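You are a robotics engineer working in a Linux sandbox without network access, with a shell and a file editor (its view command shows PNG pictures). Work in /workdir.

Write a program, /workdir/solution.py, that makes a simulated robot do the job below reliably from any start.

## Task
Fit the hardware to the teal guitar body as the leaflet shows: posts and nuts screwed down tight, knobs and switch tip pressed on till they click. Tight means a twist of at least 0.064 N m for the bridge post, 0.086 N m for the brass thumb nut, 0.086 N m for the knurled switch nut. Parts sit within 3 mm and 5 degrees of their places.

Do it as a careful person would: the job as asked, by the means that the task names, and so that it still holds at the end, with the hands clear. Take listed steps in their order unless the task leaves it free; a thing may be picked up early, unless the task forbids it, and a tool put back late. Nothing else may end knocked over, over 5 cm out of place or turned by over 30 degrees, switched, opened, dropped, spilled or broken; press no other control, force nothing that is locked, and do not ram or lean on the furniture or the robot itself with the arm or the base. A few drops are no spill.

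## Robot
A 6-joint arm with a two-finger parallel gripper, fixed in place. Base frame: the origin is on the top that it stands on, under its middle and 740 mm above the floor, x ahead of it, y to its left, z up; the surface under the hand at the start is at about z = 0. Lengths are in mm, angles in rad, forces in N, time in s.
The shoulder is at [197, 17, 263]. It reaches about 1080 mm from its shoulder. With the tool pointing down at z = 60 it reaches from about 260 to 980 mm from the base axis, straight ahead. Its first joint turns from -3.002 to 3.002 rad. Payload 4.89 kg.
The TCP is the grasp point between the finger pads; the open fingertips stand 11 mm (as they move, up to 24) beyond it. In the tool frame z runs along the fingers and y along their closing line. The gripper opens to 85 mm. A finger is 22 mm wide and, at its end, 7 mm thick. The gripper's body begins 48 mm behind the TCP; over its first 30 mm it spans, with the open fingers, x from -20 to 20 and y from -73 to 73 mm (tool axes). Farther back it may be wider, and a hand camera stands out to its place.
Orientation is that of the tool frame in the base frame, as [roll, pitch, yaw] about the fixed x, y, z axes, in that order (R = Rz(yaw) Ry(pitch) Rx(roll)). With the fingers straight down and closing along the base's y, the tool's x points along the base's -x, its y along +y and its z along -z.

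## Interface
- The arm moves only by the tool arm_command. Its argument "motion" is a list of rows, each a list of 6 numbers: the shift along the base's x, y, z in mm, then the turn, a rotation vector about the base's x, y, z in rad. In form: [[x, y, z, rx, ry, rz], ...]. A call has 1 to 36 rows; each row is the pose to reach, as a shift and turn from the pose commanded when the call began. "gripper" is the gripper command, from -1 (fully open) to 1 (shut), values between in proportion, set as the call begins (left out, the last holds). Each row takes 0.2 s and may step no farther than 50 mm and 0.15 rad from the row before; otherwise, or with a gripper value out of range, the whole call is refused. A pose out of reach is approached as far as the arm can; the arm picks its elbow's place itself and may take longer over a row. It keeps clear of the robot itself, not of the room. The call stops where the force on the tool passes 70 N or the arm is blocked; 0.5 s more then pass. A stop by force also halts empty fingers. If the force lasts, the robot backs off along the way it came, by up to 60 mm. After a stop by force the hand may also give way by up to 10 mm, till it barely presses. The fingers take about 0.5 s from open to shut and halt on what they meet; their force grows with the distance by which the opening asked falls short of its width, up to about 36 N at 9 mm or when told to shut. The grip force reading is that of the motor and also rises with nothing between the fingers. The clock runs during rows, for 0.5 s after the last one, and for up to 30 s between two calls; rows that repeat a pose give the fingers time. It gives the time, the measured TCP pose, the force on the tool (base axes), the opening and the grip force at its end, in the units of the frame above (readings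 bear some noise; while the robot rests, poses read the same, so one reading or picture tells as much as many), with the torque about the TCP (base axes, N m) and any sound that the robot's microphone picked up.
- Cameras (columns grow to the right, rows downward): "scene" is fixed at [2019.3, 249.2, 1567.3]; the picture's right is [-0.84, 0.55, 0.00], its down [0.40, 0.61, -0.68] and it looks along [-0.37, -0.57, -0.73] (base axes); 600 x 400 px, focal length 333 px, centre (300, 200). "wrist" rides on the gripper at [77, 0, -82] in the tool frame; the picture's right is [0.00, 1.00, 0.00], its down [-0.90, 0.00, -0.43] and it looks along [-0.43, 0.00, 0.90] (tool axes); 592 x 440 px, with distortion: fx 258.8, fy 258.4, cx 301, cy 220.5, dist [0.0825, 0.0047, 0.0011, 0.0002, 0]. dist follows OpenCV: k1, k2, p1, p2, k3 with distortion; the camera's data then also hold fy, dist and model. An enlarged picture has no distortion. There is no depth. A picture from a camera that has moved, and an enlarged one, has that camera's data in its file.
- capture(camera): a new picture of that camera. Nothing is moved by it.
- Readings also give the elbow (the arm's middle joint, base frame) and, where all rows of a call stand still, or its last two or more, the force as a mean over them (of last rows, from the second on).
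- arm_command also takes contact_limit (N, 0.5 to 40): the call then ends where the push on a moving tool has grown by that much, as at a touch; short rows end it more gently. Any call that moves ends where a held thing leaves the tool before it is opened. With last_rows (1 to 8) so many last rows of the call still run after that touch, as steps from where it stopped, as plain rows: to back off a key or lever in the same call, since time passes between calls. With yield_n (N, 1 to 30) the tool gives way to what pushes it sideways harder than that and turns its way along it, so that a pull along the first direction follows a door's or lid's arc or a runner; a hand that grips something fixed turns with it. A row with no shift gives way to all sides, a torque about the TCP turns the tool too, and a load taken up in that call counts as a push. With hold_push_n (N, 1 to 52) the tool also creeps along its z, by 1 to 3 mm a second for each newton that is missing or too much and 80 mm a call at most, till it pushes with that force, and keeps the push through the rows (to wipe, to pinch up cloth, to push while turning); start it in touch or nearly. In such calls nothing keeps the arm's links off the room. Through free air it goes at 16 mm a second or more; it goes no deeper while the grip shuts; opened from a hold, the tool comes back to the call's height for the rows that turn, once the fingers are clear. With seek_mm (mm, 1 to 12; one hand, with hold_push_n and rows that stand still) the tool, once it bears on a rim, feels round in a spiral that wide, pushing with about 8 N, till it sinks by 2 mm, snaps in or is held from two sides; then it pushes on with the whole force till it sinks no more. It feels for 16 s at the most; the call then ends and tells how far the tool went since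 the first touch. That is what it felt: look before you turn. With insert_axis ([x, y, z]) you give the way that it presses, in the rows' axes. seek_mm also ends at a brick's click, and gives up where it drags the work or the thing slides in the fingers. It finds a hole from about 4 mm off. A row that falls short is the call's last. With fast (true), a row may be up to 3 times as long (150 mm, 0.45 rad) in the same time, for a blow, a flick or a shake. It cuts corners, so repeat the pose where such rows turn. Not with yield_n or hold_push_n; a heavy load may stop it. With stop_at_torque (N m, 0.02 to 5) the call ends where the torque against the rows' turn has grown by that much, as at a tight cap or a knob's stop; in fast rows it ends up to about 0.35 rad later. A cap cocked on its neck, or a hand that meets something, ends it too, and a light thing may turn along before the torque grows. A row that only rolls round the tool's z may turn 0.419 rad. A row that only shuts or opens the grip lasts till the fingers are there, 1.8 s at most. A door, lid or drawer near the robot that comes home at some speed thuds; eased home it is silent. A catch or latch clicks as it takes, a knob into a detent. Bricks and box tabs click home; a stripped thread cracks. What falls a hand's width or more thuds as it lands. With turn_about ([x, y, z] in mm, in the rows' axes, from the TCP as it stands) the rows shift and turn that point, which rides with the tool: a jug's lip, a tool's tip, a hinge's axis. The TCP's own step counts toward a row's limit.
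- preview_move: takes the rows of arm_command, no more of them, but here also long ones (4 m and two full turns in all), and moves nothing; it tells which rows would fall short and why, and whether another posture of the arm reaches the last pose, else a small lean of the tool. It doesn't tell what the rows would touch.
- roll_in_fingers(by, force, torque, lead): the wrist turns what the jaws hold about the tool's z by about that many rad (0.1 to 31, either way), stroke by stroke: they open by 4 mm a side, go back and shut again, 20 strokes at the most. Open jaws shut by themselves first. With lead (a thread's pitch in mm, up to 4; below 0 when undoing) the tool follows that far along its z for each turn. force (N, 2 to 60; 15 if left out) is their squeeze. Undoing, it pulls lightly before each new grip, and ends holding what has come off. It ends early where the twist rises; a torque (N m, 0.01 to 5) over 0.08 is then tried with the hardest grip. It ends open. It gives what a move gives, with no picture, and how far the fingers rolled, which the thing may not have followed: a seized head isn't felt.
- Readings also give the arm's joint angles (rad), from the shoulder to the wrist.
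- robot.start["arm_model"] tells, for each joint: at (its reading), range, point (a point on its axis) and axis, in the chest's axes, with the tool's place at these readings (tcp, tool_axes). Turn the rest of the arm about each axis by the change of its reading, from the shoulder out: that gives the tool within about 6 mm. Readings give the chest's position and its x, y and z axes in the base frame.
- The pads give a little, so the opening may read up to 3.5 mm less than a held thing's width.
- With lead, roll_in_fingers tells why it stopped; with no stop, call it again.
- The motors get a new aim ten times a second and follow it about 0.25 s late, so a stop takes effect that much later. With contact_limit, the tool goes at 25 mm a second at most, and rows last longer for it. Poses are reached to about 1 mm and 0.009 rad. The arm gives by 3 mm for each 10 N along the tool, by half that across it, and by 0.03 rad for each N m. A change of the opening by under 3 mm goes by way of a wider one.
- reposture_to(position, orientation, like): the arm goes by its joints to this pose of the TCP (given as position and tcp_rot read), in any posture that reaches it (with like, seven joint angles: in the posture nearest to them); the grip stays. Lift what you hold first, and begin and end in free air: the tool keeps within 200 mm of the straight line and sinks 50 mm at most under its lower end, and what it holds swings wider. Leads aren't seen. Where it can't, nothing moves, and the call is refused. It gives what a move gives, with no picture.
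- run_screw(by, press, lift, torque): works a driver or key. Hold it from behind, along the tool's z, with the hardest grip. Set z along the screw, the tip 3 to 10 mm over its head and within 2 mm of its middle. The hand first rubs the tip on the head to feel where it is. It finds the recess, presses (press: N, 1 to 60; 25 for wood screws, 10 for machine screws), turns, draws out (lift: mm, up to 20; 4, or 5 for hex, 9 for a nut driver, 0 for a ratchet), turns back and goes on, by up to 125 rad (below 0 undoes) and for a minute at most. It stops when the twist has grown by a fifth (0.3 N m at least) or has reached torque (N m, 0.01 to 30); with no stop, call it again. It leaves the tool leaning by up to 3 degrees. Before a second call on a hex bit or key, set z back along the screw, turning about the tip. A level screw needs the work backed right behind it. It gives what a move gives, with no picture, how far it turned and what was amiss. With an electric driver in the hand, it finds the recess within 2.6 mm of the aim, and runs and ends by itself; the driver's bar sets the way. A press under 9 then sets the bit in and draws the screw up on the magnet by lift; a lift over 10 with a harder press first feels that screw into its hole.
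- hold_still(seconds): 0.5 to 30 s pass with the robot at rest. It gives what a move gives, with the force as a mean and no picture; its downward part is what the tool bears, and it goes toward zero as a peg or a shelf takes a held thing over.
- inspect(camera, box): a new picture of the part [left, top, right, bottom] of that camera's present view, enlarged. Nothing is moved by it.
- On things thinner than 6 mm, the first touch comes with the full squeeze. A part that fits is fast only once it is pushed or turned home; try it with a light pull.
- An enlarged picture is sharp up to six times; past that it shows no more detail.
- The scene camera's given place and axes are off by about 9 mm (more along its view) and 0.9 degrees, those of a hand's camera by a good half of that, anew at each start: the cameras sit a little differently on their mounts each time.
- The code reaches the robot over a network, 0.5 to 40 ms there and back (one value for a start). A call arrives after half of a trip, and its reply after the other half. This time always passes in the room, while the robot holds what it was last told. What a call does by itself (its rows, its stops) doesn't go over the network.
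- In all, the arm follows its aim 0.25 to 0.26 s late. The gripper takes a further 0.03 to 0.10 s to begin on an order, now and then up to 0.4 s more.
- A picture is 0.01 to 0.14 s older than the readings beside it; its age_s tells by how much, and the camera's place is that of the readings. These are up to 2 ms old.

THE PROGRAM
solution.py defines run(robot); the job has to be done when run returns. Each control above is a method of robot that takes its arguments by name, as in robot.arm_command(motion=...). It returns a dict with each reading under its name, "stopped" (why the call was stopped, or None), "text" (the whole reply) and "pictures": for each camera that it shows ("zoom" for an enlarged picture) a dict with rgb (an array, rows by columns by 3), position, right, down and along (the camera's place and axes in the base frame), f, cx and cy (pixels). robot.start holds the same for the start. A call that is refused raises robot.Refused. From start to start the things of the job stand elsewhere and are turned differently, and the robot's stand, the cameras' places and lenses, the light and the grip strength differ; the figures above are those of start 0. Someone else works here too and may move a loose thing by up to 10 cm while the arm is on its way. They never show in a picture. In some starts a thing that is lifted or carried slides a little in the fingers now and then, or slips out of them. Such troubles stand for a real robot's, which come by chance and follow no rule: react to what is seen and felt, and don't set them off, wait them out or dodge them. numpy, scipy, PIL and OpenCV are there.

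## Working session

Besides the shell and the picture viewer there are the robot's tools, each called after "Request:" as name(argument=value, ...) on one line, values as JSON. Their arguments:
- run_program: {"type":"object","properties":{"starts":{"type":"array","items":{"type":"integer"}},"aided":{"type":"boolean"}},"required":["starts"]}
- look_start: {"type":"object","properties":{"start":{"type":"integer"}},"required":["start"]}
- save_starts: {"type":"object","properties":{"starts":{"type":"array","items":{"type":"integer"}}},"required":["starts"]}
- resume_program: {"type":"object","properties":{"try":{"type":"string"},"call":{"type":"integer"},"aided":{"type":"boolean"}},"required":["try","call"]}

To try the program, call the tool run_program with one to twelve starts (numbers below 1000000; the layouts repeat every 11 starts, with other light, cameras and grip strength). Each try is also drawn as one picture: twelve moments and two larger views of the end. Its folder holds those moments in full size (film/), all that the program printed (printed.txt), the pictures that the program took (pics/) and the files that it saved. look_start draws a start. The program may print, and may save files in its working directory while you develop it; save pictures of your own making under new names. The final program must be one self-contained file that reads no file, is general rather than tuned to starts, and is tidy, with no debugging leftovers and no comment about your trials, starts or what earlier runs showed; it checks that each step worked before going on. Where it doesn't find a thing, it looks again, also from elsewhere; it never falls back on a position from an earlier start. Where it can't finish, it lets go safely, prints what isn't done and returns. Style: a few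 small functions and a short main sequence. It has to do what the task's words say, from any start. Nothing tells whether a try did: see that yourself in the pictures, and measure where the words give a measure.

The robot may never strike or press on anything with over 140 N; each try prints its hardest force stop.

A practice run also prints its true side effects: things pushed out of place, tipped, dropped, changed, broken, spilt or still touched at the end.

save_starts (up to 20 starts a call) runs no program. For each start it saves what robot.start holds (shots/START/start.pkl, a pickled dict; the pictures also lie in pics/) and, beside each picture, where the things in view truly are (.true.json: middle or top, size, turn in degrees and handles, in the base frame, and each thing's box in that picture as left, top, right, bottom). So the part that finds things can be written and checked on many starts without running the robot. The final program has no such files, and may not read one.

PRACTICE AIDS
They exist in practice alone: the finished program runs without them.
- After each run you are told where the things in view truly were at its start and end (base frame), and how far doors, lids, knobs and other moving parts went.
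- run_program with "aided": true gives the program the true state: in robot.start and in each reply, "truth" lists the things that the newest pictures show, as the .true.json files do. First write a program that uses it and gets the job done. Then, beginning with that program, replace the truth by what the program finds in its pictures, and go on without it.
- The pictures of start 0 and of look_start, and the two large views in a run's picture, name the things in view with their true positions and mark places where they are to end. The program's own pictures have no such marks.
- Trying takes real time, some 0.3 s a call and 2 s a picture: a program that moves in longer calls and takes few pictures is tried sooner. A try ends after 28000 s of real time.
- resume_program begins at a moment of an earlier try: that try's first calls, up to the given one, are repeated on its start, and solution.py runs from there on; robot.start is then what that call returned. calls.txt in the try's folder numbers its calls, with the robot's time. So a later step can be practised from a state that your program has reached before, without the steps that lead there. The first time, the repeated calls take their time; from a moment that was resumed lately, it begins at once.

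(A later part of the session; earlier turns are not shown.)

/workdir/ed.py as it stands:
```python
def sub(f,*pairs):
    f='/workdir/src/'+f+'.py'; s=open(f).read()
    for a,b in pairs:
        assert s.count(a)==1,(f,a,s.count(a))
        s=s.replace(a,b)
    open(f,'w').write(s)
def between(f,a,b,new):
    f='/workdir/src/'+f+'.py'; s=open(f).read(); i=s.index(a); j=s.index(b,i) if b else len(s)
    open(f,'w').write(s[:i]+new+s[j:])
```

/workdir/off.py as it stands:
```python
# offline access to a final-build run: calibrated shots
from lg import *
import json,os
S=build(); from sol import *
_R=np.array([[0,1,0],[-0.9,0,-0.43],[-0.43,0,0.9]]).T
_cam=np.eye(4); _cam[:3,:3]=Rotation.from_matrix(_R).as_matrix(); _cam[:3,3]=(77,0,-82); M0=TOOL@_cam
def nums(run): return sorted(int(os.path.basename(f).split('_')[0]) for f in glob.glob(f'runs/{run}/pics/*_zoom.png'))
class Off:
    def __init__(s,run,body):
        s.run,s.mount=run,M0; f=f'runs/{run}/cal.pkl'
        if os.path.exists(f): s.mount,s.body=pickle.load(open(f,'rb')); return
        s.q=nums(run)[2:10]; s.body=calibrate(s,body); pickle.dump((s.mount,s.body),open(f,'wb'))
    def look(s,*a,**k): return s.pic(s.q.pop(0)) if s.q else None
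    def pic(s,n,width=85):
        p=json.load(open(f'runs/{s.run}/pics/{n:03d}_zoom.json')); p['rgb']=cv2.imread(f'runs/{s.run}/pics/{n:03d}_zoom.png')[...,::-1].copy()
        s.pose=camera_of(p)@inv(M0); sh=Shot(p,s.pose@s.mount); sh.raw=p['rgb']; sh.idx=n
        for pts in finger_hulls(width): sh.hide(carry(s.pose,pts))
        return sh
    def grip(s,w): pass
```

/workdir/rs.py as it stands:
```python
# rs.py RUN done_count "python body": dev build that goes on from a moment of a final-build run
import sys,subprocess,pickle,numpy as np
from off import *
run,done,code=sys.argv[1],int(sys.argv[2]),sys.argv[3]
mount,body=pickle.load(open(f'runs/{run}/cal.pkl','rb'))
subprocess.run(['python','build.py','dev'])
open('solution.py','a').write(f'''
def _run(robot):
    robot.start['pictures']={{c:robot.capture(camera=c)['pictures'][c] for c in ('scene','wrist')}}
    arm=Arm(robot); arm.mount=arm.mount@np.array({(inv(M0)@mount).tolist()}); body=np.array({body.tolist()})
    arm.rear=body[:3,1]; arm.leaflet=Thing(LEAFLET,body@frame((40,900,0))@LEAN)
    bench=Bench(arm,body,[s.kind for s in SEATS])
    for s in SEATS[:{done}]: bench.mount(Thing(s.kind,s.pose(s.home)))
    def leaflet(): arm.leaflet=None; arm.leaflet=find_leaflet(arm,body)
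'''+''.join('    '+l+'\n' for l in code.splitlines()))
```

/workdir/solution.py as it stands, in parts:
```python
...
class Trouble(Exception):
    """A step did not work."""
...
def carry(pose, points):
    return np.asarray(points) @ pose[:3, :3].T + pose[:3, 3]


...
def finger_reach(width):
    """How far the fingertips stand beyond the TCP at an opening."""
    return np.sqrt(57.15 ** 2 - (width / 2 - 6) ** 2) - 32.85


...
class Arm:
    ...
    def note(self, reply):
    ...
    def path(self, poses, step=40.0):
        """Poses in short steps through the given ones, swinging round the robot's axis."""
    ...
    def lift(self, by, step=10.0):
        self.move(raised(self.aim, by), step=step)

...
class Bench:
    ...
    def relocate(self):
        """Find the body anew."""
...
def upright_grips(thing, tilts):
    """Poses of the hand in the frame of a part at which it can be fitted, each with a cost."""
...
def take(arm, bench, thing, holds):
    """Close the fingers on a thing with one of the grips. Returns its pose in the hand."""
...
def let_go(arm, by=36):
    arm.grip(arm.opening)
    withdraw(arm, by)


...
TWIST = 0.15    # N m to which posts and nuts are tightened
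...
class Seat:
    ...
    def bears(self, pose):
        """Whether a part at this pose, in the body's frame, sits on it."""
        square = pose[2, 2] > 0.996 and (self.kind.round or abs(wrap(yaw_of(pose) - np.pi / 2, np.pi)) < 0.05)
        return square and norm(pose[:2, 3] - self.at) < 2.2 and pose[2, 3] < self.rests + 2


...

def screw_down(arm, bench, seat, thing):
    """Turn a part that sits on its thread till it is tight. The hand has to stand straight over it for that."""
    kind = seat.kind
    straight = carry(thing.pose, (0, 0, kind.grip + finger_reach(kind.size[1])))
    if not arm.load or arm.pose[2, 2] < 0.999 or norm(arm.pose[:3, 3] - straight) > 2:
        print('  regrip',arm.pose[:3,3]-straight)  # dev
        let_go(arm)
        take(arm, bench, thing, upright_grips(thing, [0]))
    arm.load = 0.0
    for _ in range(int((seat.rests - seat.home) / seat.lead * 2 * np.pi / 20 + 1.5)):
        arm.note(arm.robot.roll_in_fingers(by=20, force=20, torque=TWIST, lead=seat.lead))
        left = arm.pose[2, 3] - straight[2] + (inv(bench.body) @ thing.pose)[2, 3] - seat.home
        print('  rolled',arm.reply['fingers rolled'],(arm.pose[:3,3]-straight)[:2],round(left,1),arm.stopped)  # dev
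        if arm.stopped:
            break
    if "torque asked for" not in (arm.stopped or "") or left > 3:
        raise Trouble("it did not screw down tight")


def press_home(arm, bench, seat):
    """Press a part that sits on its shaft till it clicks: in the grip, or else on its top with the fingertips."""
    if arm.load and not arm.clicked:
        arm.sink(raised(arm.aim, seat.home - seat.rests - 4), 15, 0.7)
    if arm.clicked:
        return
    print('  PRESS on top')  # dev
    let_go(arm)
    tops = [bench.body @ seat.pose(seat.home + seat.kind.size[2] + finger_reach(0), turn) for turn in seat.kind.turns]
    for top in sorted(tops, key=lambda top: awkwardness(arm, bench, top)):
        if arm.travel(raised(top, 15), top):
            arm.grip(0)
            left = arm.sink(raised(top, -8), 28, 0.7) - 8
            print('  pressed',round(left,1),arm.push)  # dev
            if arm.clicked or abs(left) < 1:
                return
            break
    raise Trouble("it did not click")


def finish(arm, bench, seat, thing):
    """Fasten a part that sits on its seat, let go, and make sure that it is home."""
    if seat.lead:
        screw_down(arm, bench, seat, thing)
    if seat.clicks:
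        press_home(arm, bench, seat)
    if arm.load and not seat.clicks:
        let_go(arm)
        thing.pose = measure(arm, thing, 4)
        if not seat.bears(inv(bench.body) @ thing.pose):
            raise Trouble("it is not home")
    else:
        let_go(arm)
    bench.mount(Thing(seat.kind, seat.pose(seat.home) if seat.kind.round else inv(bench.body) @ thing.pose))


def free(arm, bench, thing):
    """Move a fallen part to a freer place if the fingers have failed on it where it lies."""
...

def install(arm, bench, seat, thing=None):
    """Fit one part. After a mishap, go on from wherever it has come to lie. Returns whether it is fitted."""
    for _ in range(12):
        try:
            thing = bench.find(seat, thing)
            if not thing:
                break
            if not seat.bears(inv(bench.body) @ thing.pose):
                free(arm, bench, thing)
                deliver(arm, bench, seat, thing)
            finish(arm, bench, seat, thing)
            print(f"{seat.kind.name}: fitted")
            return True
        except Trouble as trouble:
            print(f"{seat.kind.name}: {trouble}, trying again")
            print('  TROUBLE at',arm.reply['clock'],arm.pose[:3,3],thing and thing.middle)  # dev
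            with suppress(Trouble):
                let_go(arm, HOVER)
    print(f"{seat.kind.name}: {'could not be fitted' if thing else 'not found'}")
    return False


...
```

```bash
cd /workdir && python - <<'E'
from ed import *
between('g_place','def screw_down(','def press_home(','''def screw_down(arm, bench, seat, thing):
    """Turn a part that sits on its thread till it is tight. The hand has to stand straight over it for that,
    and is set back to the part's height between rolls."""
    above = seat.kind.grip + finger_reach(seat.kind.size[1])
    if not arm.load or arm.pose[2, 2] < 0.999 or norm(arm.pose[:3, 3] - carry(thing.pose, (0, 0, above))) > 2:
        print('  regrip',arm.pose[:3,3]-carry(thing.pose, (0, 0, above)))  # dev
        let_go(arm)
        take(arm, bench, thing, upright_grips(thing, [0]))
    arm.load, home = 0.0, bench.body[2, 3] + seat.home
    left = thing.pose[2, 3] - home
    for _ in range(3):
        reply = arm.robot.roll_in_fingers(by=20, force=20, torque=TWIST, lead=seat.lead)
        arm.note(reply)
        left -= seat.lead * reply.get("fingers rolled", 0) / (2 * np.pi)
        low = home + max(left, 0) + above - arm.pose[2, 3]
        print('  rolled',arm.reply.get('fingers rolled'),(arm.pose-thing.pose)[:2,3],round(left,1),round(low,1),arm.stopped)  # dev
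        if arm.stopped:
            break
        if abs(low) > 1:
            arm.lift(low)
    if "torque asked for" not in (arm.stopped or "") or left > 3:
        raise Trouble(f"it did not screw down tight ({arm.stopped or 'no twist was felt'})")


''')
sub('g_place',('''def install(arm, bench, seat, thing=None):''','''def seated(bench, seat, thing):
    """Whether a part sits on its seat. If it is only close by, the body may have shifted, and is first found anew."""
    pose = inv(bench.body) @ thing.pose
    if not seat.bears(pose) and norm(pose[:2, 3] - seat.at) < 20:
        with suppress(Trouble):
            bench.relocate()
    return seat.bears(inv(bench.body) @ thing.pose)


def install(arm, bench, seat, thing=None):'''),
('''            if not seat.bears(inv(bench.body) @ thing.pose):
                free(''','''            if not seated(bench, seat, thing):
                free('''))
E
python rs.py 037_start217 8 "
seat=SEATS[8]; thing=Thing(seat.kind,bench.body@seat.pose(seat.rests)); arm.load=20; arm.opening=27.0
import time; time.sleep(1.0)
try: screw_down(arm,bench,seat,thing)
except Trouble as t: print('TROUBLE',t,arm.text)
let_go(arm,HOVER); leaflet()
print('--- belief shifted'); bench.body=frame((5.5,0,0))@bench.body; thing.pose=bench.body@seat.pose(seat.rests)
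print(install(arm,bench,seat,thing))
" && grep -n "_CAP\|^def run\|^run\|_run" solution.py; cat build.py | tail -40
```

```text
1543:def run(robot):
1566:_LOG=[]; _CAP=3600
1583:_run=run
1584:def run(robot):
1585:    try: _run(robot)
1603:_run2=run
1604:def run(robot):
1605:    try: _run2(robot)
1611:    if not _wanted(seat) or arm.reply['clock']>_CAP: return True
1617:def still_home(arm,bench,seat): return _still(arm,bench,seat) if _wanted(seat) and arm.reply['clock']<_CAP else True
1620:    return _hunt(self,*a) if self.arm.reply['clock']<_CAP else None
1625:def _run(robot):
import sys,glob,re
src=''.join(open(f).read().rstrip('\n')+'\n\n\n' for f in sorted(glob.glob('/workdir/src/*.py'))).rstrip('\n')+'\n'
if sys.argv[1]=='final':
    src=''.join(l for l in src.splitlines(True) if not l.rstrip().endswith('# dev'))
else:
    only=sys.argv[2] if len(sys.argv)>2 else 'range(20)'
    src+='\n\n'+open('/workdir/hook.py').read()+f'\ndef _wanted(seat): return [s is seat for s in SEATS].index(True) in {only}\n'
open('/workdir/solution.py','w').write(src)
```

Request:
resume_program(try="037_start217", call=357)

```text
start 217: the program ran to its end; ended at 1126 s after 46 calls; force stops 0; side effects: none; picture: runs/039_start217/film.png
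truly, at the start (base frame, mm): black pickup middle [227.0, 377.0, 11.0], turned -164.0 degrees; wide pickup ring middle [198.0, 267.0, 4.0], turned 172.0 degrees; slim white pickup middle [124.0, 388.0, 11.0], turned -154.0 degrees; slim pickup ring middle [140.0, 260.0, 4.0], turned -180.0 degrees; silver pickup middle [42.0, 387.0, 11.0], turned -148.0 degrees; wide pickup ring middle [65.0, 268.0, 4.0], turned -142.0 degrees; saddle bridge middle [724.0, 394.0, 6.0], turned -173.0 degrees; tailpiece middle [790.0, 364.0, 6.0], turned 164.0 degrees; switch disc middle [193.0, 170.0, 21.0], turned -178.0 degrees; bridge post middle [752.0, 129.0, 19.0], turned 165.0 degrees; control knob middle [720.0, 285.0, 8.0], turned 170.0 degrees; control knob middle [726.0, 218.0, 8.0], turned -178.0 degrees; knurled switch nut middle [145.0, 168.0, 16.0], turned -178.0 degrees; switch tip middle [103.0, 166.0, 21.0], turned -178.0 degrees; switch parts holder middle [151.0, 168.0, 12.0], turned -178.0 degrees; teal guitar body middle [479.0, 262.0, 35.0], turned -180.0 degrees
truly, at the end (base frame, mm): black pickup middle [227.0, 377.0, 11.0], turned -164.0 degrees; wide pickup ring middle [198.0, 267.0, 4.0], turned 172.0 degrees; slim white pickup middle [124.0, 388.0, 11.0], turned -154.0 degrees; slim pickup ring middle [140.0, 260.0, 4.0], turned -180.0 degrees; silver pickup middle [42.0, 387.0, 11.0], turned -148.0 degrees; wide pickup ring middle [65.0, 268.0, 4.0], turned -142.0 degrees; saddle bridge middle [529.0, 259.0, 56.0], turned 180.0 degrees; tailpiece middle [575.0, 260.0, 52.0], turned 180.0 degrees; switch disc middle [342.0, 180.0, 43.0], turned -179.0 degrees; knurled switch nut middle [342.0, 180.0, 48.0], turned -177.0 degrees; switch tip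 middle [103.0, 166.0, 21.0], turned -178.0 degrees; teal guitar body middle [478.0, 262.0, 35.0], turned 180.0 degrees; switch parts holder middle [151.0, 168.0, 12.0], turned -178.0 degrees; leaflet middle [388.0, -63.0, 133.0], turned 162.0 degrees
....................................................................................................................................................................................................................................................................................................................................................................................................................................................................................................................................................................................................................................................................................................................................................................................................................................................................................................................................................................................................................................................................................................................................................................................................................................................................................................................................................................................................................................................................................................................................................................................................................................................................................................................................................................................................................................................................................................................................................................................................................................................................................................................................................................................................................................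...............................................................................................................................................................................................................................................................................................................................................................
```

```bash
cd /workdir; cut -c1-220 runs/039_start217/printed.txt | grep -v '^\.\.\.\.'; grep roll runs/039_start217/calls.txt | tail -5
```

```text
   >> 911.4 6.02 times; it has an f, cx and cy of its own
  rolled 19.722 [-0.46  1.6 ] 3.3 2.5 None
  rolled 18.361 [-1.36  1.2 ] 0.3 2.0 the twist at the wrist rose to the torque asked for
--- belief shifted
===== switch nut (186, 80) 1060.8
  hunt [1, 2, 3, 4] [343.11 179.57  48.05] body [192.  79.] lean 0 bottom 44.1 1.2
  hunt [1, 2, 3, 4] [343.19 179.36  45.9 ] body [192.  80.] lean 0 bottom 41.9 1.06
  hunt [1, 2, 3, 4] [382.07 260.54  51.59] body [153.  -1.] lean 75 bottom 40.9 0.85
  relocate [529.51 259.31   0.37] -179.82840862856807 0.8247617789686209
  regrip [225.39 147.33  79.29]
  grip 2.8 of 2.8 yaw -94 tilt 0.0 [ 0.    0.   26.76] clear 30
  measure 7 [-0.79  0.35  0.  ] 0.0 1.33
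  measure 8 [0.04 0.   0.  ] 0.0 1.42
  width 19.4 0.67 [ 0.48  0.18 -0.31]
  measure 9 [ 0.02 -0.11  0.  ] 0.0 1.26
  rolled 0.035 [0.28 0.38] -0.3 0.8 the twist at the wrist rose to the torque asked for
switch nut: fitted
True

204 676.4 s roll_in_fingers
205 751.0 s roll_in_fingers
360 979.0 s roll_in_fingers
362 1052.7 s roll_in_fingers
401 1122.3 s roll_in_fingers
```

```bash
cd /workdir && python - <<'E'
from ed import *
sub('g_place',("low = home + max(left, 0) + above - arm.pose[2, 3]","low = home + max(left, 0) + above + 0.7 - arm.pose[2, 3]"),
("and is set back to the part's height between rolls.","and is set back to just over its gripping height between rolls."))
E
python build.py final && python -c "import solution" && wc -l solution.py && python - <<'E'
import ast,re
src=open('/workdir/solution.py').read(); t=ast.parse(src)
names=set()
for n in ast.walk(t):
    if isinstance(n,(ast.FunctionDef,ast.ClassDef)): names.add(n.name)
for n in t.body:
    if isinstance(n,ast.Assign):
        for x in ast.walk(n):
            if isinstance(x,ast.Name) and isinstance(x.ctx,ast.Store): names.add(x.id)
    if isinstance(n,(ast.Import,ast.ImportFrom)):
        for a in n.names: names.add(a.asname or a.name)
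print([n for n in sorted(names) if len(re.findall(r'\b'+re.escape(n)+r'\b',src))<2])
print([l for l in src.splitlines() if 'print(' in l or 'open(' in l or 'truth' in l])
E
python -m pyflakes solution.py 2>/dev/null; diff sol_037.py solution.py; cp solution.py sol_040.py; rm -rf src_v040; cp -r src src_v040
```

```text
1529 solution.py
['PITCH', 'ROLL', '__post_init__']
['            print(f"{seat.kind.name}: fitted")', '            print(f"{seat.kind.name}: {trouble}, trying again")', '    print(f"{seat.kind.name}: {\'could not be fitted\' if thing else \'not found\'}")', '            print(f"{seat.kind.name}: it is no longer on its seat")', '        print(f"Stopped: {trouble}")', '    print(f"Not fitted: {\', \'.join(seat.kind.name for seat in undone)}" if undone else "All parts are fitted")']
1389,1392c1389,1392
<     """Turn a part that sits on its thread till it is tight. The hand has to stand straight over it for that."""
<     kind = seat.kind
<     straight = carry(thing.pose, (0, 0, kind.grip + finger_reach(kind.size[1])))
<     if not arm.load or arm.pose[2, 2] < 0.999 or norm(arm.pose[:3, 3] - straight) > 2:
---
>     """Turn a part that sits on its thread till it is tight. The hand has to stand straight over it for that,
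>     and is set back to just over its gripping height between rolls."""
>     above = seat.kind.grip + finger_reach(seat.kind.size[1])
>     if not arm.load or arm.pose[2, 2] < 0.999 or norm(arm.pose[:3, 3] - carry(thing.pose, (0, 0, above))) > 2:
1395,1398c1395,1401
<     arm.load = 0.0
<     for _ in range(int((seat.rests - seat.home) / seat.lead * 2 * np.pi / 20 + 1.5)):
<         arm.note(arm.robot.roll_in_fingers(by=20, force=20, torque=TWIST, lead=seat.lead))
<         left = arm.pose[2, 3] - straight[2] + (inv(bench.body) @ thing.pose)[2, 3] - seat.home
---
>     arm.load, home = 0.0, bench.body[2, 3] + seat.home
>     left = thing.pose[2, 3] - home
>     for _ in range(3):
>         reply = arm.robot.roll_in_fingers(by=20, force=20, torque=TWIST, lead=seat.lead)
>         arm.note(reply)
>         left -= seat.lead * reply.get("fingers rolled", 0) / (2 * np.pi)
>         low = home + max(left, 0) + above + 0.7 - arm.pose[2, 3]
1400a1404,1405
>         if abs(low) > 1:
>             arm.lift(low)
1402c1407
<         raise Trouble("it did not screw down tight")
---
>         raise Trouble(f"it did not screw down tight ({arm.stopped or 'no twist was felt'})")
1450a1456,1464
> def seated(bench, seat, thing):
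>     """Whether a part sits on its seat. If it is only close by, the body may have shifted, and is first found anew."""
>     pose = inv(bench.body) @ thing.pose
>     if not seat.bears(pose) and norm(pose[:2, 3] - seat.at) < 20:
>         with suppress(Trouble):
>             bench.relocate()
>     return seat.bears(inv(bench.body) @ thing.pose)
> 
> 
1458c1472
<             if not seat.bears(inv(bench.body) @ thing.pose):
---
>             if not seated(bench, seat, thing):
```

Request:
run_program(starts=[222,223,224,225,226,227,228,229,230,231,232])

```text
start 222: the program ran to its end; ended at 1656 s after 837 calls; force stops 0; side effects: none; picture: runs/040_start222/film.png
truly, at the start (base frame, mm): black pickup middle [435.0, -162.0, 11.0], turned 91.0 degrees; slim white pickup middle [436.0, -97.0, 11.0], turned 78.0 degrees; silver pickup middle [450.0, -10.0, 11.0], turned 107.0 degrees; wide pickup ring middle [326.0, 19.0, 4.0], turned 107.0 degrees; saddle bridge middle [422.0, -677.0, 6.0], turned 72.0 degrees; tailpiece middle [394.0, -755.0, 6.0], turned 70.0 degrees; jack cup middle [426.0, -851.0, 13.0], turned 68.0 degrees; control knob middle [246.0, -690.0, 8.0], turned 103.0 degrees; control knob middle [300.0, -675.0, 8.0], turned 62.0 degrees; control knob middle [295.0, -732.0, 8.0], turned 55.0 degrees; control knob middle [348.0, -817.0, 8.0], turned 120.0 degrees; teal guitar body middle [312.0, -429.0, 35.0], turned 90.0 degrees; leaflet middle [-7.0, -422.0, 133.0], turned 77.0 degrees; post holder middle [113.0, -767.0, 11.0], turned 110.0 degrees
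truly, at the end (base frame, mm): black pickup middle [311.0, -318.0, 43.0], turned 90.0 degrees; wide pickup ring middle [310.0, -428.0, 46.0], turned 90.0 degrees; slim white pickup middle [311.0, -373.0, 43.0], turned 90.0 degrees; slim pickup ring middle [310.0, -373.0, 46.0], turned 90.0 degrees; silver pickup middle [310.0, -428.0, 43.0], turned 90.0 degrees; wide pickup ring middle [310.0, -318.0, 46.0], turned 90.0 degrees; saddle bridge middle [310.0, -479.0, 56.0], turned 90.0 degrees; tailpiece middle [311.0, -524.0, 52.0], turned 90.0 degrees; jack cup middle [363.0, -593.0, 35.0], turned 22.0 degrees; switch disc middle [230.0, -292.0, 43.0], turned 91.0 degrees; bridge post middle [347.0, -478.0, 47.0], turned 110.0 degrees; bridge post middle [273.0, -478.0, 47.0], turned 110.0 degrees; brass thumb nut middle [269.0, -524.0, 63.0], turned 91.0 degrees; brass thumb nut middle [351.0, -524.0, 63.0], turned 91.0 degrees; control knob middle [392.0, -413.0, 53.0], turned 104.0 degrees; control knob middle [428.0, -512.0, 53.0], turned 62.0 degrees
bridge post: fitted
bridge post: fitted
tailpiece: fitted
brass thumb nut: fitted
brass thumb nut: fitted
jack cup: fitted
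saddle bridge: fitted
switch disc: fitted
switch nut: fitted
silver pickup: fitted
slim white pickup: it is not where it was expected, trying again
slim white pickup: fitted
black pickup: fitted
wide pickup ring: fitted
slim pickup ring: fitted
wide pickup ring: fitted
switch tip: fitted
control knob: fitted
control knob: fitted
control knob: fitted
control knob: fitted
All parts are fitted

start 223: the program ran to its end; ended at 2110 s after 1159 calls; force stops 0; side effects: none; picture: runs/040_start223/film.png
truly, at the start (base frame, mm): black pickup middle [424.0, -172.0, 11.0], turned 107.0 degrees; wide pickup ring middle [323.0, -150.0, 3.0], turned 93.0 degrees; slim white pickup middle [408.0, -83.0, 11.0], turned 82.0 degrees; slim pickup ring middle [308.0, -68.0, 3.0], turned 101.0 degrees; silver pickup middle [427.0, 7.0, 11.0], turned 67.0 degrees; wide pickup ring middle [314.0, 8.0, 3.0], turned 77.0 degrees; saddle bridge middle [402.0, -674.0, 6.0], turned 105.0 degrees; tailpiece middle [393.0, -736.0, 6.0], turned 79.0 degrees; switch disc middle [210.0, -118.0, 21.0], turned 117.0 degrees; bridge post middle [128.0, -741.0, 19.0], turned 112.0 degrees; bridge post middle [113.0, -702.0, 19.0], turned 112.0 degrees; brass thumb nut middle [144.0, -779.0, 21.0], turned 112.0 degrees; brass thumb nut middle [160.0, -818.0, 21.0], turned 112.0 degrees; control knob middle [248.0, -688.0, 8.0], turned 66.0 degrees; control knob middle [306.0, -736.0, 8.0], turned 120.0 degrees; control knob middle [251.0, -740.0, 8.0], turned 72.0 degrees
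truly, at the end (base frame, mm): black pickup middle [311.0, -316.0, 43.0], turned 90.0 degrees; wide pickup ring middle [311.0, -426.0, 45.0], turned 90.0 degrees; slim white pickup middle [311.0, -372.0, 43.0], turned 90.0 degrees; slim pickup ring middle [312.0, -371.0, 45.0], turned 90.0 degrees; silver pickup middle [310.0, -426.0, 43.0], turned -90.0 degrees; wide pickup ring middle [311.0, -316.0, 45.0], turned 90.0 degrees; saddle bridge middle [310.0, -477.0, 56.0], turned 90.0 degrees; tailpiece middle [309.0, -522.0, 52.0], turned 90.0 degrees; jack cup middle [362.0, -591.0, 34.0], turned 34.0 degrees; switch disc middle [231.0, -290.0, 43.0], turned 134.0 degrees; bridge post middle [347.0, -477.0, 47.0], turned 102.0 degrees; bridge post middle [273.0, -477.0, 47.0], turned 115.0 degrees; brass thumb nut middle [269.0, -523.0, 63.0], turned 92.0 degrees; brass thumb nut middle [351.0, -523.0, 63.0], turned 93.0 degrees; control knob middle [414.0, -563.0, 53.0], turned 66.0 degrees; control knob middle [392.0, -412.0, 53.0], turned 120.0 degrees
bridge post: fitted
bridge post: it slipped out of the fingers, trying again
bridge post: fitted
tailpiece: fitted
brass thumb nut: fitted
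brass thumb nut: fitted
jack cup: it slipped out of the fingers, trying again
jack cup: there is no way to grip it, trying again
jack cup: it had to be moved to a freer place, trying again
jack cup: it had to be stood up first, trying again
jack cup: fitted
saddle bridge: fitted
switch disc: fitted
switch nut: fitted
silver pickup: fitted
slim white pickup: fitted
black pickup: fitted
wide pickup ring: fitted
slim pickup ring: fitted
wide pickup ring: fitted
switch tip: fitted
control knob: fitted
control knob: fitted
control knob: fitted
control knob: fitted
All parts are fitted

start 224: the program ran to its end; ended at 1888 s after 939 calls; force stops 0; side effects: none; picture: runs/040_start224/film.png
truly, at the start (base frame, mm): black pickup middle [198.0, 405.0, 11.0], turned -172.0 degrees; wide pickup ring middle [226.0, 281.0, 4.0], turned -179.0 degrees; slim white pickup middle [130.0, 392.0, 11.0], turned -169.0 degrees; slim pickup ring middle [119.0, 289.0, 4.0], turned 178.0 degrees; silver pickup middle [50.0, 390.0, 11.0], turned -163.0 degrees; wide pickup ring middle [42.0, 267.0, 4.0], turned -176.0 degrees; saddle bridge middle [744.0, 351.0, 6.0], turned -180.0 degrees; tailpiece middle [806.0, 346.0, 6.0], turned 168.0 degrees; jack cup middle [905.0, 347.0, 13.0], turned -172.0 degrees; switch disc middle [181.0, 157.0, 21.0], turned -175.0 degrees; bridge post middle [689.0, 57.0, 19.0], turned -177.0 degrees; bridge post middle [647.0, 55.0, 19.0], turned -177.0 degrees; brass thumb nut middle [730.0, 60.0, 21.0], turned -177.0 degrees; brass thumb nut middle [772.0, 62.0, 21.0], turned -177.0 degrees; control knob middle [727.0, 271.0, 8.0], turned -174.0 degrees; control knob middle [749.0, 157.0, 8.0], turned -153.0 degrees
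truly, at the end (base frame, mm): black pickup middle [368.0, 261.0, 43.0], turned 180.0 degrees; wide pickup ring middle [368.0, 260.0, 46.0], turned -180.0 degrees; slim white pickup middle [423.0, 260.0, 43.0], turned 180.0 degrees; slim pickup ring middle [423.0, 260.0, 46.0], turned 180.0 degrees; silver pickup middle [479.0, 259.0, 43.0], turned 180.0 degrees; wide pickup ring middle [479.0, 259.0, 46.0], turned -180.0 degrees; saddle bridge middle [528.0, 260.0, 56.0], turned 180.0 degrees; tailpiece middle [574.0, 259.0, 52.0], turned 180.0 degrees; jack cup middle [642.0, 312.0, 35.0], turned -169.0 degrees; switch disc middle [342.0, 180.0, 43.0], turned -175.0 degrees; bridge post middle [528.0, 222.0, 47.0], turned -132.0 degrees; bridge post middle [529.0, 296.0, 47.0], turned -176.0 degrees; brass thumb nut middle [575.0, 300.0, 63.0], turned -120.0 degrees; brass thumb nut middle [574.0, 218.0, 63.0], turned 132.0 degrees; control knob middle [563.0, 377.0, 53.0], turned 157.0 degrees; control knob middle [464.0, 342.0, 53.0], turned -154.0 degrees
bridge post: fitted
bridge post: fitted
tailpiece: fitted
brass thumb nut: fitted
brass thumb nut: fitted
jack cup: fitted
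saddle bridge: fitted
switch disc: fitted
switch nut: fitted
silver pickup: fitted
slim white pickup: fitted
black pickup: it slipped out of the fingers, trying again
black pickup: fitted
wide pickup ring: fitted
slim pickup ring: fitted
wide pickup ring: fitted
switch tip: fitted
control knob: it slipped out of the fingers, trying again
control knob: it had to be stood up first, trying again
control knob: it had to be stood up first, trying again
control knob: fitted
control knob: fitted
control knob: fitted
control knob: fitted
All parts are fitted

start 225: the program ran to its end; ended at 1597 s after 822 calls; force stops 0; side effects: none; picture: runs/040_start225/film.png
truly, at the start (base frame, mm): black pickup middle [442.0, -141.0, 11.0], turned 88.0 degrees; wide pickup ring middle [341.0, -180.0, 3.0], turned 95.0 degrees; slim white pickup middle [427.0, -67.0, 11.0], turned 109.0 degrees; slim pickup ring middle [302.0, -93.0, 3.0], turned 88.0 degrees; silver pickup middle [430.0, 0.0, 11.0], turned 96.0 degrees; wide pickup ring middle [310.0, -24.0, 3.0], turned 99.0 degrees; saddle bridge middle [419.0, -669.0, 6.0], turned 99.0 degrees; tailpiece middle [425.0, -730.0, 6.0], turned 92.0 degrees; control knob middle [312.0, -731.0, 8.0], turned 63.0 degrees; teal guitar body middle [312.0, -429.0, 34.0], turned 90.0 degrees
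truly, at the end (base frame, mm): black pickup middle [311.0, -319.0, 43.0], turned 90.0 degrees; wide pickup ring middle [312.0, -429.0, 45.0], turned 90.0 degrees; slim white pickup middle [311.0, -374.0, 43.0], turned 90.0 degrees; slim pickup ring middle [312.0, -375.0, 45.0], turned 90.0 degrees; silver pickup middle [311.0, -429.0, 43.0], turned 90.0 degrees; wide pickup ring middle [312.0, -319.0, 45.0], turned 90.0 degrees; saddle bridge middle [311.0, -479.0, 56.0], turned 90.0 degrees; tailpiece middle [310.0, -525.0, 52.0], turned 90.0 degrees; jack cup middle [362.0, -593.0, 34.0], turned 77.0 degrees; switch disc middle [231.0, -293.0, 43.0], turned 109.0 degrees; bridge post middle [347.0, -479.0, 47.0], turned 37.0 degrees; bridge post middle [273.0, -479.0, 47.0], turned 80.0 degrees; brass thumb nut middle [269.0, -525.0, 63.0], turned 52.0 degrees; brass thumb nut middle [351.0, -525.0, 63.0], turned 51.0 degrees; control knob middle [414.0, -565.0, 53.0], turned 76.0 degrees; control knob middle [392.0, -414.0, 53.0], turned 63.0 degrees
bridge post: fitted
bridge post: fitted
tailpiece: fitted
brass thumb nut: fitted
brass thumb nut: fitted
jack cup: fitted
saddle bridge: fitted
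switch disc: fitted
switch nut: fitted
silver pickup: fitted
slim white pickup: fitted
black pickup: fitted
wide pickup ring: fitted
slim pickup ring: fitted
wide pickup ring: fitted
switch tip: fitted
control knob: fitted
control knob: fitted
control knob: fitted
control knob: fitted
All parts are fitted

start 226: the program ran to its end; ended at 1525 s after 781 calls; force stops 0; side effects: none; picture: runs/040_start226/film.png
truly, at the start (base frame, mm): black pickup middle [451.0, -165.0, 11.0], turned 103.0 degrees; wide pickup ring middle [315.0, -178.0, 4.0], turned 80.0 degrees; slim white pickup middle [433.0, -105.0, 11.0], turned 81.0 degrees; slim pickup ring middle [313.0, -102.0, 4.0], turned 113.0 degrees; silver pickup middle [410.0, -11.0, 11.0], turned 101.0 degrees; wide pickup ring middle [293.0, -22.0, 4.0], turned 92.0 degrees; saddle bridge middle [387.0, -684.0, 6.0], turned 99.0 degrees; tailpiece middle [403.0, -756.0, 6.0], turned 109.0 degrees; teal guitar body middle [312.0, -429.0, 35.0], turned 90.0 degrees
truly, at the end (base frame, mm): black pickup middle [311.0, -318.0, 43.0], turned 90.0 degrees; wide pickup ring middle [311.0, -319.0, 46.0], turned 90.0 degrees; slim white pickup middle [310.0, -374.0, 43.0], turned 90.0 degrees; slim pickup ring middle [310.0, -374.0, 46.0], turned 90.0 degrees; silver pickup middle [310.0, -428.0, 43.0], turned 90.0 degrees; wide pickup ring middle [311.0, -428.0, 46.0], turned 90.0 degrees; saddle bridge middle [310.0, -478.0, 56.0], turned 90.0 degrees; tailpiece middle [309.0, -525.0, 52.0], turned 89.0 degrees; jack cup middle [360.0, -592.0, 35.0], turned 95.0 degrees; switch disc middle [230.0, -291.0, 43.0], turned 74.0 degrees; bridge post middle [346.0, -478.0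, 47.0], turned 77.0 degrees; bridge post middle [272.0, -478.0, 47.0], turned 77.0 degrees; brass thumb nut middle [268.0, -524.0, 63.0], turned 55.0 degrees; brass thumb nut middle [350.0, -524.0, 63.0], turned 53.0 degrees; control knob middle [427.0, -513.0, 53.0], turned 86.0 degrees; control knob middle [392.0, -414.0, 53.0], turned 92.0 degrees
bridge post: fitted
bridge post: fitted
tailpiece: fitted
brass thumb nut: fitted
brass thumb nut: fitted
jack cup: fitted
saddle bridge: fitted
switch disc: fitted
switch nut: fitted
silver pickup: fitted
slim white pickup: fitted
black pickup: fitted
wide pickup ring: fitted
slim pickup ring: fitted
wide pickup ring: fitted
switch tip: fitted
control knob: fitted
control knob: fitted
control knob: fitted
control knob: fitted
All parts are fitted

start 227: the program ran to its end; ended at 1529 s after 861 calls; force stops 0; side effects: none; picture: runs/040_start227/film.png
truly, at the start (base frame, mm): black pickup middle [432.0, -172.0, 11.0], turned 93.0 degrees; wide pickup ring middle [304.0, -157.0, 4.0], turned 105.0 degrees; slim white pickup middle [421.0, -95.0, 11.0], turned 57.0 degrees; slim pickup ring middle [301.0, -89.0, 4.0], turned 85.0 degrees; silver pickup middle [446.0, 13.0, 11.0], turned 79.0 degrees; wide pickup ring middle [334.0, 6.0, 4.0], turned 104.0 degrees; saddle bridge middle [435.0, -683.0, 6.0], turned 89.0 degrees; tailpiece middle [393.0, -723.0, 6.0], turned 89.0 degrees; jack cup middle [443.0, -855.0, 13.0], turned 120.0 degrees; switch disc middle [182.0, -135.0, 21.0], turned 95.0 degrees; bridge post middle [202.0, -689.0, 19.0], turned 96.0 degrees; control knob middle [340.0, -667.0, 8.0], turned 106.0 degrees; control knob middle [296.0, -739.0, 8.0], turned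 79.0 degrees; knurled switch nut middle [178.0, -87.0, 16.0], turned 95.0 degrees; switch tip middle [175.0, -45.0, 21.0], turned 95.0 degrees; teal guitar body middle [312.0, -429.0, 35.0], turned 90.0 degrees
truly, at the end (base frame, mm): black pickup middle [310.0, -318.0, 43.0], turned 90.0 degrees; wide pickup ring middle [310.0, -428.0, 46.0], turned 90.0 degrees; slim white pickup middle [310.0, -373.0, 43.0], turned -90.0 degrees; slim pickup ring middle [310.0, -373.0, 46.0], turned 89.0 degrees; silver pickup middle [310.0, -428.0, 43.0], turned 90.0 degrees; wide pickup ring middle [310.0, -317.0, 46.0], turned 90.0 degrees; saddle bridge middle [309.0, -479.0, 56.0], turned 90.0 degrees; tailpiece middle [310.0, -523.0, 52.0], turned 90.0 degrees; jack cup middle [361.0, -593.0, 35.0], turned 56.0 degrees; switch disc middle [231.0, -291.0, 43.0], turned 93.0 degrees; bridge post middle [273.0, -478.0, 47.0], turned 97.0 degrees; bridge post middle [347.0, -478.0, 47.0], turned 97.0 degrees; brass thumb nut middle [268.0, -524.0, 63.0], turned 79.0 degrees; brass thumb nut middle [350.0, -524.0, 63.0], turned 79.0 degrees; control knob middle [427.0, -513.0, 53.0], turned 45.0 degrees; control knob middle [416.0, -461.0, 53.0], turned 78.0 degrees
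bridge post: fitted
bridge post: fitted
tailpiece: fitted
brass thumb nut: fitted
brass thumb nut: fitted
jack cup: fitted
saddle bridge: fitted
switch disc: fitted
switch nut: fitted
silver pickup: fitted
slim white pickup: fitted
black pickup: fitted
wide pickup ring: fitted
slim pickup ring: fitted
wide pickup ring: fitted
switch tip: fitted
control knob: fitted
control knob: fitted
control knob: fitted
control knob: fitted
All parts are fitted

start 228: the program ran to its end; ended at 1630 s after 926 calls; force stops 0; side effects: none; picture: runs/040_start228/film.png
truly, at the start (base frame, mm): black pickup middle [227.0, 377.0, 11.0], turned -164.0 degrees; wide pickup ring middle [199.0, 267.0, 4.0], turned 172.0 degrees; slim white pickup middle [124.0, 388.0, 11.0], turned -154.0 degrees; silver pickup middle [42.0, 387.0, 11.0], turned -148.0 degrees; wide pickup ring middle [65.0, 268.0, 4.0], turned -142.0 degrees; saddle bridge middle [724.0, 394.0, 6.0], turned -173.0 degrees; tailpiece middle [791.0, 363.0, 6.0], turned 164.0 degrees; jack cup middle [889.0, 387.0, 13.0], turned 179.0 degrees; control knob middle [720.0, 285.0, 8.0], turned 170.0 degrees; control knob middle [726.0, 217.0, 8.0], turned -178.0 degrees; control knob middle [798.0, 248.0, 8.0], turned 166.0 degrees; control knob middle [904.0, 297.0, 8.0], turned -154.0 degrees; teal guitar body middle [479.0, 262.0, 35.0], turned 180.0 degrees; switch parts holder middle [152.0, 168.0, 12.0], turned -178.0 degrees
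truly, at the end (base frame, mm): black pickup middle [367.0, 261.0, 43.0], turned 180.0 degrees; wide pickup ring middle [367.0, 261.0, 46.0], turned -180.0 degrees; slim white pickup middle [422.0, 260.0, 43.0], turned -180.0 degrees; slim pickup ring middle [421.0, 260.0, 46.0], turned -180.0 degrees; silver pickup middle [476.0, 260.0, 43.0], turned -180.0 degrees; wide pickup ring middle [477.0, 260.0, 46.0], turned 180.0 degrees; saddle bridge middle [526.0, 261.0, 56.0], turned 180.0 degrees; tailpiece middle [572.0, 260.0, 52.0], turned 180.0 degrees; jack cup middle [640.0, 313.0, 35.0], turned 178.0 degrees; switch disc middle [340.0, 180.0, 43.0], turned -177.0 degrees; bridge post middle [527.0, 223.0, 47.0], turned 167.0 degrees; bridge post middle [527.0, 297.0, 47.0], turned 166.0 degrees; brass thumb nut middle [573.0, 219.0, 63.0], turned 142.0 degrees; brass thumb nut middle [573.0, 301.0, 63.0], turned 144.0 degrees; control knob middle [561.0, 378.0, 53.0], turned 125.0 degrees; control knob middle [509.0, 366.0, 53.0], turned -178.0 degrees
bridge post: fitted
bridge post: fitted
tailpiece: it did not go onto its mate, trying again
tailpiece: fitted
brass thumb nut: fitted
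brass thumb nut: fitted
jack cup: fitted
saddle bridge: fitted
switch disc: fitted
switch nut: fitted
silver pickup: fitted
slim white pickup: fitted
black pickup: fitted
wide pickup ring: fitted
slim pickup ring: fitted
wide pickup ring: fitted
switch tip: fitted
control knob: fitted
control knob: fitted
control knob: fitted
control knob: fitted
All parts are fitted

start 229: the program ran to its end; ended at 1530 s after 782 calls; force stops 0; side effects: none; picture: runs/040_start229/film.png
truly, at the start (base frame, mm): black pickup middle [418.0, -177.0, 11.0], turned 80.0 degrees; wide pickup ring middle [310.0, -162.0, 4.0], turned 90.0 degrees; slim white pickup middle [455.0, -79.0, 11.0], turned 75.0 degrees; slim pickup ring middle [343.0, -100.0, 4.0], turned 87.0 degrees; silver pickup middle [411.0, -20.0, 11.0], turned 97.0 degrees; wide pickup ring middle [310.0, -18.0, 4.0], turned 90.0 degrees; saddle bridge middle [443.0, -684.0, 6.0], turned 79.0 degrees; tailpiece middle [424.0, -734.0, 6.0], turned 92.0 degrees; switch disc middle [215.0, -107.0, 21.0], turned 108.0 degrees; bridge post middle [221.0, -775.0, 19.0], turned 82.0 degrees; bridge post middle [227.0, -734.0, 19.0], turned 82.0 degrees; brass thumb nut middle [216.0, -817.0, 21.0], turned 82.0 degrees; brass thumb nut middle [211.0, -858.0, 21.0], turned 82.0 degrees; control knob middle [323.0, -689.0, 8.0], turned 66.0 degrees; control knob middle [297.0, -736.0, 8.0], turned 99.0 degrees; leaflet middle [13.0, -505.0, 133.0], turned 85.0 degrees
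truly, at the end (base frame, mm): black pickup middle [311.0, -317.0, 43.0], turned 89.0 degrees; wide pickup ring middle [311.0, -427.0, 46.0], turned 90.0 degrees; slim white pickup middle [311.0, -371.0, 43.0], turned 90.0 degrees; slim pickup ring middle [310.0, -371.0, 46.0], turned 90.0 degrees; silver pickup middle [311.0, -428.0, 43.0], turned 90.0 degrees; wide pickup ring middle [311.0, -317.0, 46.0], turned 89.0 degrees; saddle bridge middle [310.0, -478.0, 56.0], turned 90.0 degrees; tailpiece middle [309.0, -523.0, 52.0], turned 90.0 degrees; switch disc middle [232.0, -290.0, 43.0], turned 124.0 degrees; bridge post middle [273.0, -477.0, 47.0], turned 82.0 degrees; bridge post middle [347.0, -477.0, 47.0], turned 83.0 degrees; brass thumb nut middle [351.0, -523.0, 63.0], turned 47.0 degrees; brass thumb nut middle [269.0, -523.0, 63.0], turned 61.0 degrees; control knob middle [392.0, -413.0, 54.0], turned 67.0 degrees; control knob middle [428.0, -512.0, 53.0], turned 100.0 degrees; control knob middle [414.0, -564.0, 53.0], turned 118.0 degrees
bridge post: fitted
bridge post: fitted
tailpiece: fitted
brass thumb nut: fitted
brass thumb nut: fitted
jack cup: fitted
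saddle bridge: fitted
switch disc: fitted
switch nut: fitted
silver pickup: fitted
slim white pickup: fitted
black pickup: it slipped out of the fingers, trying again
black pickup: fitted
wide pickup ring: fitted
slim pickup ring: fitted
wide pickup ring: fitted
switch tip: fitted
control knob: fitted
control knob: fitted
control knob: fitted
control knob: fitted
All parts are fitted

start 230: the program ran to its end; ended at 1480 s after 787 calls; force stops 0; side effects: none; picture: runs/040_start230/film.png
truly, at the start (base frame, mm): black pickup middle [446.0, -185.0, 11.0], turned 82.0 degrees; wide pickup ring middle [301.0, -181.0, 4.0], turned 96.0 degrees; slim white pickup middle [454.0, -67.0, 11.0], turned 104.0 degrees; slim pickup ring middle [293.0, -76.0, 4.0], turned 68.0 degrees; silver pickup middle [447.0, 8.0, 11.0], turned 76.0 degrees; wide pickup ring middle [309.0, 9.0, 4.0], turned 90.0 degrees; saddle bridge middle [408.0, -665.0, 6.0], turned 89.0 degrees; tailpiece middle [390.0, -740.0, 6.0], turned 88.0 degrees; jack cup middle [367.0, -816.0, 13.0], turned 65.0 degrees; switch disc middle [198.0, -89.0, 21.0], turned 112.0 degrees; bridge post middle [257.0, -739.0, 19.0], turned 84.0 degrees; control knob middle [247.0, -667.0, 8.0], turned 86.0 degrees; control knob middle [369.0, -701.0, 8.0], turned 90.0 degrees; control knob middle [321.0, -803.0, 8.0], turned 92.0 degrees; knurled switch nut middle [180.0, -45.0, 16.0], turned 112.0 degrees; teal guitar body middle [312.0, -429.0, 35.0], turned 90.0 degrees
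truly, at the end (base frame, mm): black pickup middle [311.0, -318.0, 43.0], turned 90.0 degrees; wide pickup ring middle [311.0, -318.0, 46.0], turned 90.0 degrees; slim white pickup middle [311.0, -373.0, 43.0], turned 90.0 degrees; slim pickup ring middle [311.0, -373.0, 46.0], turned 90.0 degrees; silver pickup middle [311.0, -429.0, 43.0], turned 90.0 degrees; wide pickup ring middle [311.0, -429.0, 46.0], turned 90.0 degrees; saddle bridge middle [311.0, -479.0, 56.0], turned 90.0 degrees; tailpiece middle [310.0, -525.0, 52.0], turned 90.0 degrees; jack cup middle [364.0, -592.0, 35.0], turned 64.0 degrees; switch disc middle [231.0, -293.0, 43.0], turned 112.0 degrees; bridge post middle [348.0, -478.0, 47.0], turned 83.0 degrees; bridge post middle [274.0, -478.0, 47.0], turned 84.0 degrees; brass thumb nut middle [270.0, -524.0, 63.0], turned 69.0 degrees; brass thumb nut middle [352.0, -524.0, 63.0], turned 65.0 degrees; control knob middle [415.0, -564.0, 53.0], turned 86.0 degrees; control knob middle [393.0, -413.0, 53.0], turned 89.0 degrees
bridge post: fitted
bridge post: fitted
tailpiece: fitted
brass thumb nut: fitted
brass thumb nut: fitted
jack cup: fitted
saddle bridge: fitted
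switch disc: fitted
switch nut: fitted
silver pickup: fitted
slim white pickup: fitted
black pickup: fitted
wide pickup ring: fitted
slim pickup ring: fitted
wide pickup ring: fitted
switch tip: fitted
control knob: fitted
control knob: fitted
control knob: fitted
control knob: fitted
All parts are fitted

start 231: the program ran to its end; ended at 1754 s after 948 calls; force stops 0; side effects: none; picture: runs/040_start231/film.png
truly, at the start (base frame, mm): black pickup middle [426.0, -169.0, 11.0], turned 95.0 degrees; wide pickup ring middle [313.0, -147.0, 4.0], turned 88.0 degrees; slim white pickup middle [452.0, -58.0, 11.0], turned 97.0 degrees; slim pickup ring middle [341.0, -82.0, 4.0], turned 97.0 degrees; silver pickup middle [425.0, 6.0, 11.0], turned 87.0 degrees; wide pickup ring middle [296.0, -17.0, 4.0], turned 82.0 degrees; saddle bridge middle [423.0, -689.0, 6.0], turned 98.0 degrees; tailpiece middle [397.0, -754.0, 6.0], turned 71.0 degrees; jack cup middle [465.0, -813.0, 13.0], turned 116.0 degrees; bridge post middle [154.0, -767.0, 19.0], turned 99.0 degrees; bridge post middle [147.0, -726.0, 19.0], turned 99.0 degrees; brass thumb nut middle [160.0, -809.0, 21.0], turned 99.0 degrees; control knob middle [304.0, -681.0, 8.0], turned 89.0 degrees; control knob middle [233.0, -769.0, 8.0], turned 112.0 degrees; control knob middle [231.0, -822.0, 8.0], turned 54.0 degrees; control knob middle [429.0, -866.0, 8.0], turned 76.0 degrees
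truly, at the end (base frame, mm): black pickup middle [311.0, -317.0, 43.0], turned 90.0 degrees; wide pickup ring middle [311.0, -317.0, 46.0], turned 90.0 degrees; slim white pickup middle [310.0, -373.0, 43.0], turned 90.0 degrees; slim pickup ring middle [310.0, -374.0, 46.0], turned 90.0 degrees; silver pickup middle [310.0, -428.0, 43.0], turned 90.0 degrees; wide pickup ring middle [310.0, -428.0, 46.0], turned 90.0 degrees; saddle bridge middle [311.0, -478.0, 56.0], turned 89.0 degrees; tailpiece middle [310.0, -524.0, 52.0], turned 90.0 degrees; jack cup middle [362.0, -592.0, 35.0], turned 49.0 degrees; switch disc middle [230.0, -292.0, 43.0], turned 87.0 degrees; bridge post middle [347.0, -478.0, 47.0], turned 102.0 degrees; bridge post middle [273.0, -478.0, 47.0], turned 100.0 degrees; brass thumb nut middle [269.0, -524.0, 63.0], turned 82.0 degrees; brass thumb nut middle [351.0, -524.0, 63.0], turned 81.0 degrees; control knob middle [428.0, -512.0, 53.0], turned 89.0 degrees; control knob middle [392.0, -413.0, 53.0], turned 112.0 degrees
bridge post: fitted
bridge post: fitted
tailpiece: fitted
brass thumb nut: fitted
brass thumb nut: fitted
jack cup: it is not where it was expected, trying again
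jack cup: fitted
saddle bridge: it did not go onto its mate, trying again
saddle bridge: fitted
switch disc: fitted
switch nut: fitted
silver pickup: fitted
slim white pickup: fitted
black pickup: fitted
wide pickup ring: it did not go onto its mate, trying again
wide pickup ring: fitted
slim pickup ring: fitted
wide pickup ring: fitted
switch tip: fitted
control knob: fitted
control knob: fitted
control knob: fitted
control knob: fitted
All parts are fitted

start 232: the program ran to its end; ended at 1811 s after 1001 calls; force stops 0; side effects: none; picture: runs/040_start232/film.png
truly, at the start (base frame, mm): black pickup middle [450.0, -164.0, 11.0], turned 98.0 degrees; slim white pickup middle [455.0, -116.0, 11.0], turned 88.0 degrees; silver pickup middle [438.0, 11.0, 11.0], turned 108.0 degrees; wide pickup ring middle [291.0, 0.0, 4.0], turned 121.0 degrees; saddle bridge middle [389.0, -696.0, 6.0], turned 111.0 degrees; tailpiece middle [404.0, -746.0, 6.0], turned 93.0 degrees
truly, at the end (base frame, mm): black pickup middle [310.0, -319.0, 43.0], turned 90.0 degrees; wide pickup ring middle [310.0, -320.0, 46.0], turned 90.0 degrees; slim white pickup middle [310.0, -374.0, 43.0], turned 90.0 degrees; slim pickup ring middle [310.0, -375.0, 46.0], turned 90.0 degrees; silver pickup middle [310.0, -429.0, 43.0], turned 90.0 degrees; wide pickup ring middle [309.0, -429.0, 46.0], turned -90.0 degrees; saddle bridge middle [309.0, -479.0, 56.0], turned 90.0 degrees; tailpiece middle [310.0, -526.0, 52.0], turned 90.0 degrees; jack cup middle [361.0, -594.0, 35.0], turned 62.0 degrees; switch disc middle [230.0, -294.0, 43.0], turned 90.0 degrees; bridge post middle [346.0, -480.0, 47.0], turned 65.0 degrees; bridge post middle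 [272.0, -480.0, 47.0], turned 67.0 degrees; brass thumb nut middle [268.0, -526.0, 63.0], turned 60.0 degrees; brass thumb nut middle [350.0, -526.0, 63.0], turned -169.0 degrees; control knob middle [413.0, -566.0, 53.0], turned 53.0 degrees; control knob middle [392.0, -415.0, 53.0], turned 117.0 degrees
bridge post: fitted
bridge post: fitted
tailpiece: it slipped out of the fingers, trying again
tailpiece: fitted
brass thumb nut: fitted
brass thumb nut: fitted
jack cup: it is not where it was expected, trying again
jack cup: fitted
saddle bridge: fitted
switch disc: fitted
switch nut: fitted
silver pickup: it slipped out of the fingers, trying again
silver pickup: fitted
slim white pickup: fitted
black pickup: fitted
wide pickup ring: fitted
slim pickup ring: fitted
wide pickup ring: fitted
switch tip: fitted
control knob: fitted
control knob: fitted
control knob: fitted
control knob: fitted
All parts are fitted
```

```bash
cd /workdir && python - <<'E'
import cv2,numpy as np,glob,os
ims=[]
for n in range(222,233):
    im=cv2.imread(f'runs/040_start{n}/film.png')[600:1000,690:1230].copy()
    cv2.putText(im,str(n),(5,390),0,1.0,(0,255,255),2); ims.append(im)
ims+= [np.zeros_like(ims[0])]
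cv2.imwrite('v/a.png',np.vstack([np.hstack(ims[i:i+3]) for i in range(0,12,3)]))
# the program's own closing pictures: first (cup, knobs) and last (switch)
ims=[]
for n in range(222,233):
    fs=sorted(glob.glob(f'runs/040_start{n}/pics/*_zoom.png'),key=lambda f:int(os.path.basename(f).split('_')[0]))
    for f in (fs[-8],fs[-7],fs[-1]):
        im=cv2.resize(cv2.imread(f),(320,238),interpolation=cv2.INTER_AREA); cv2.putText(im,str(n),(5,25),0,0.7,(0,255,255),2); ims.append(im)
ims+=[np.zeros_like(ims[0])]*3
cv2.imwrite('v/b.png',np.vstack([np.hstack(ims[i:i+6]) for i in range(0,36,6)]))
E
cmp solution.py sol_040.py && cmp solution.py runs/040_start222/solution.py && echo same; ls runs/040_start222
```

```text
same
calls.txt
film
film.png
pics
printed.txt
solution.py
```

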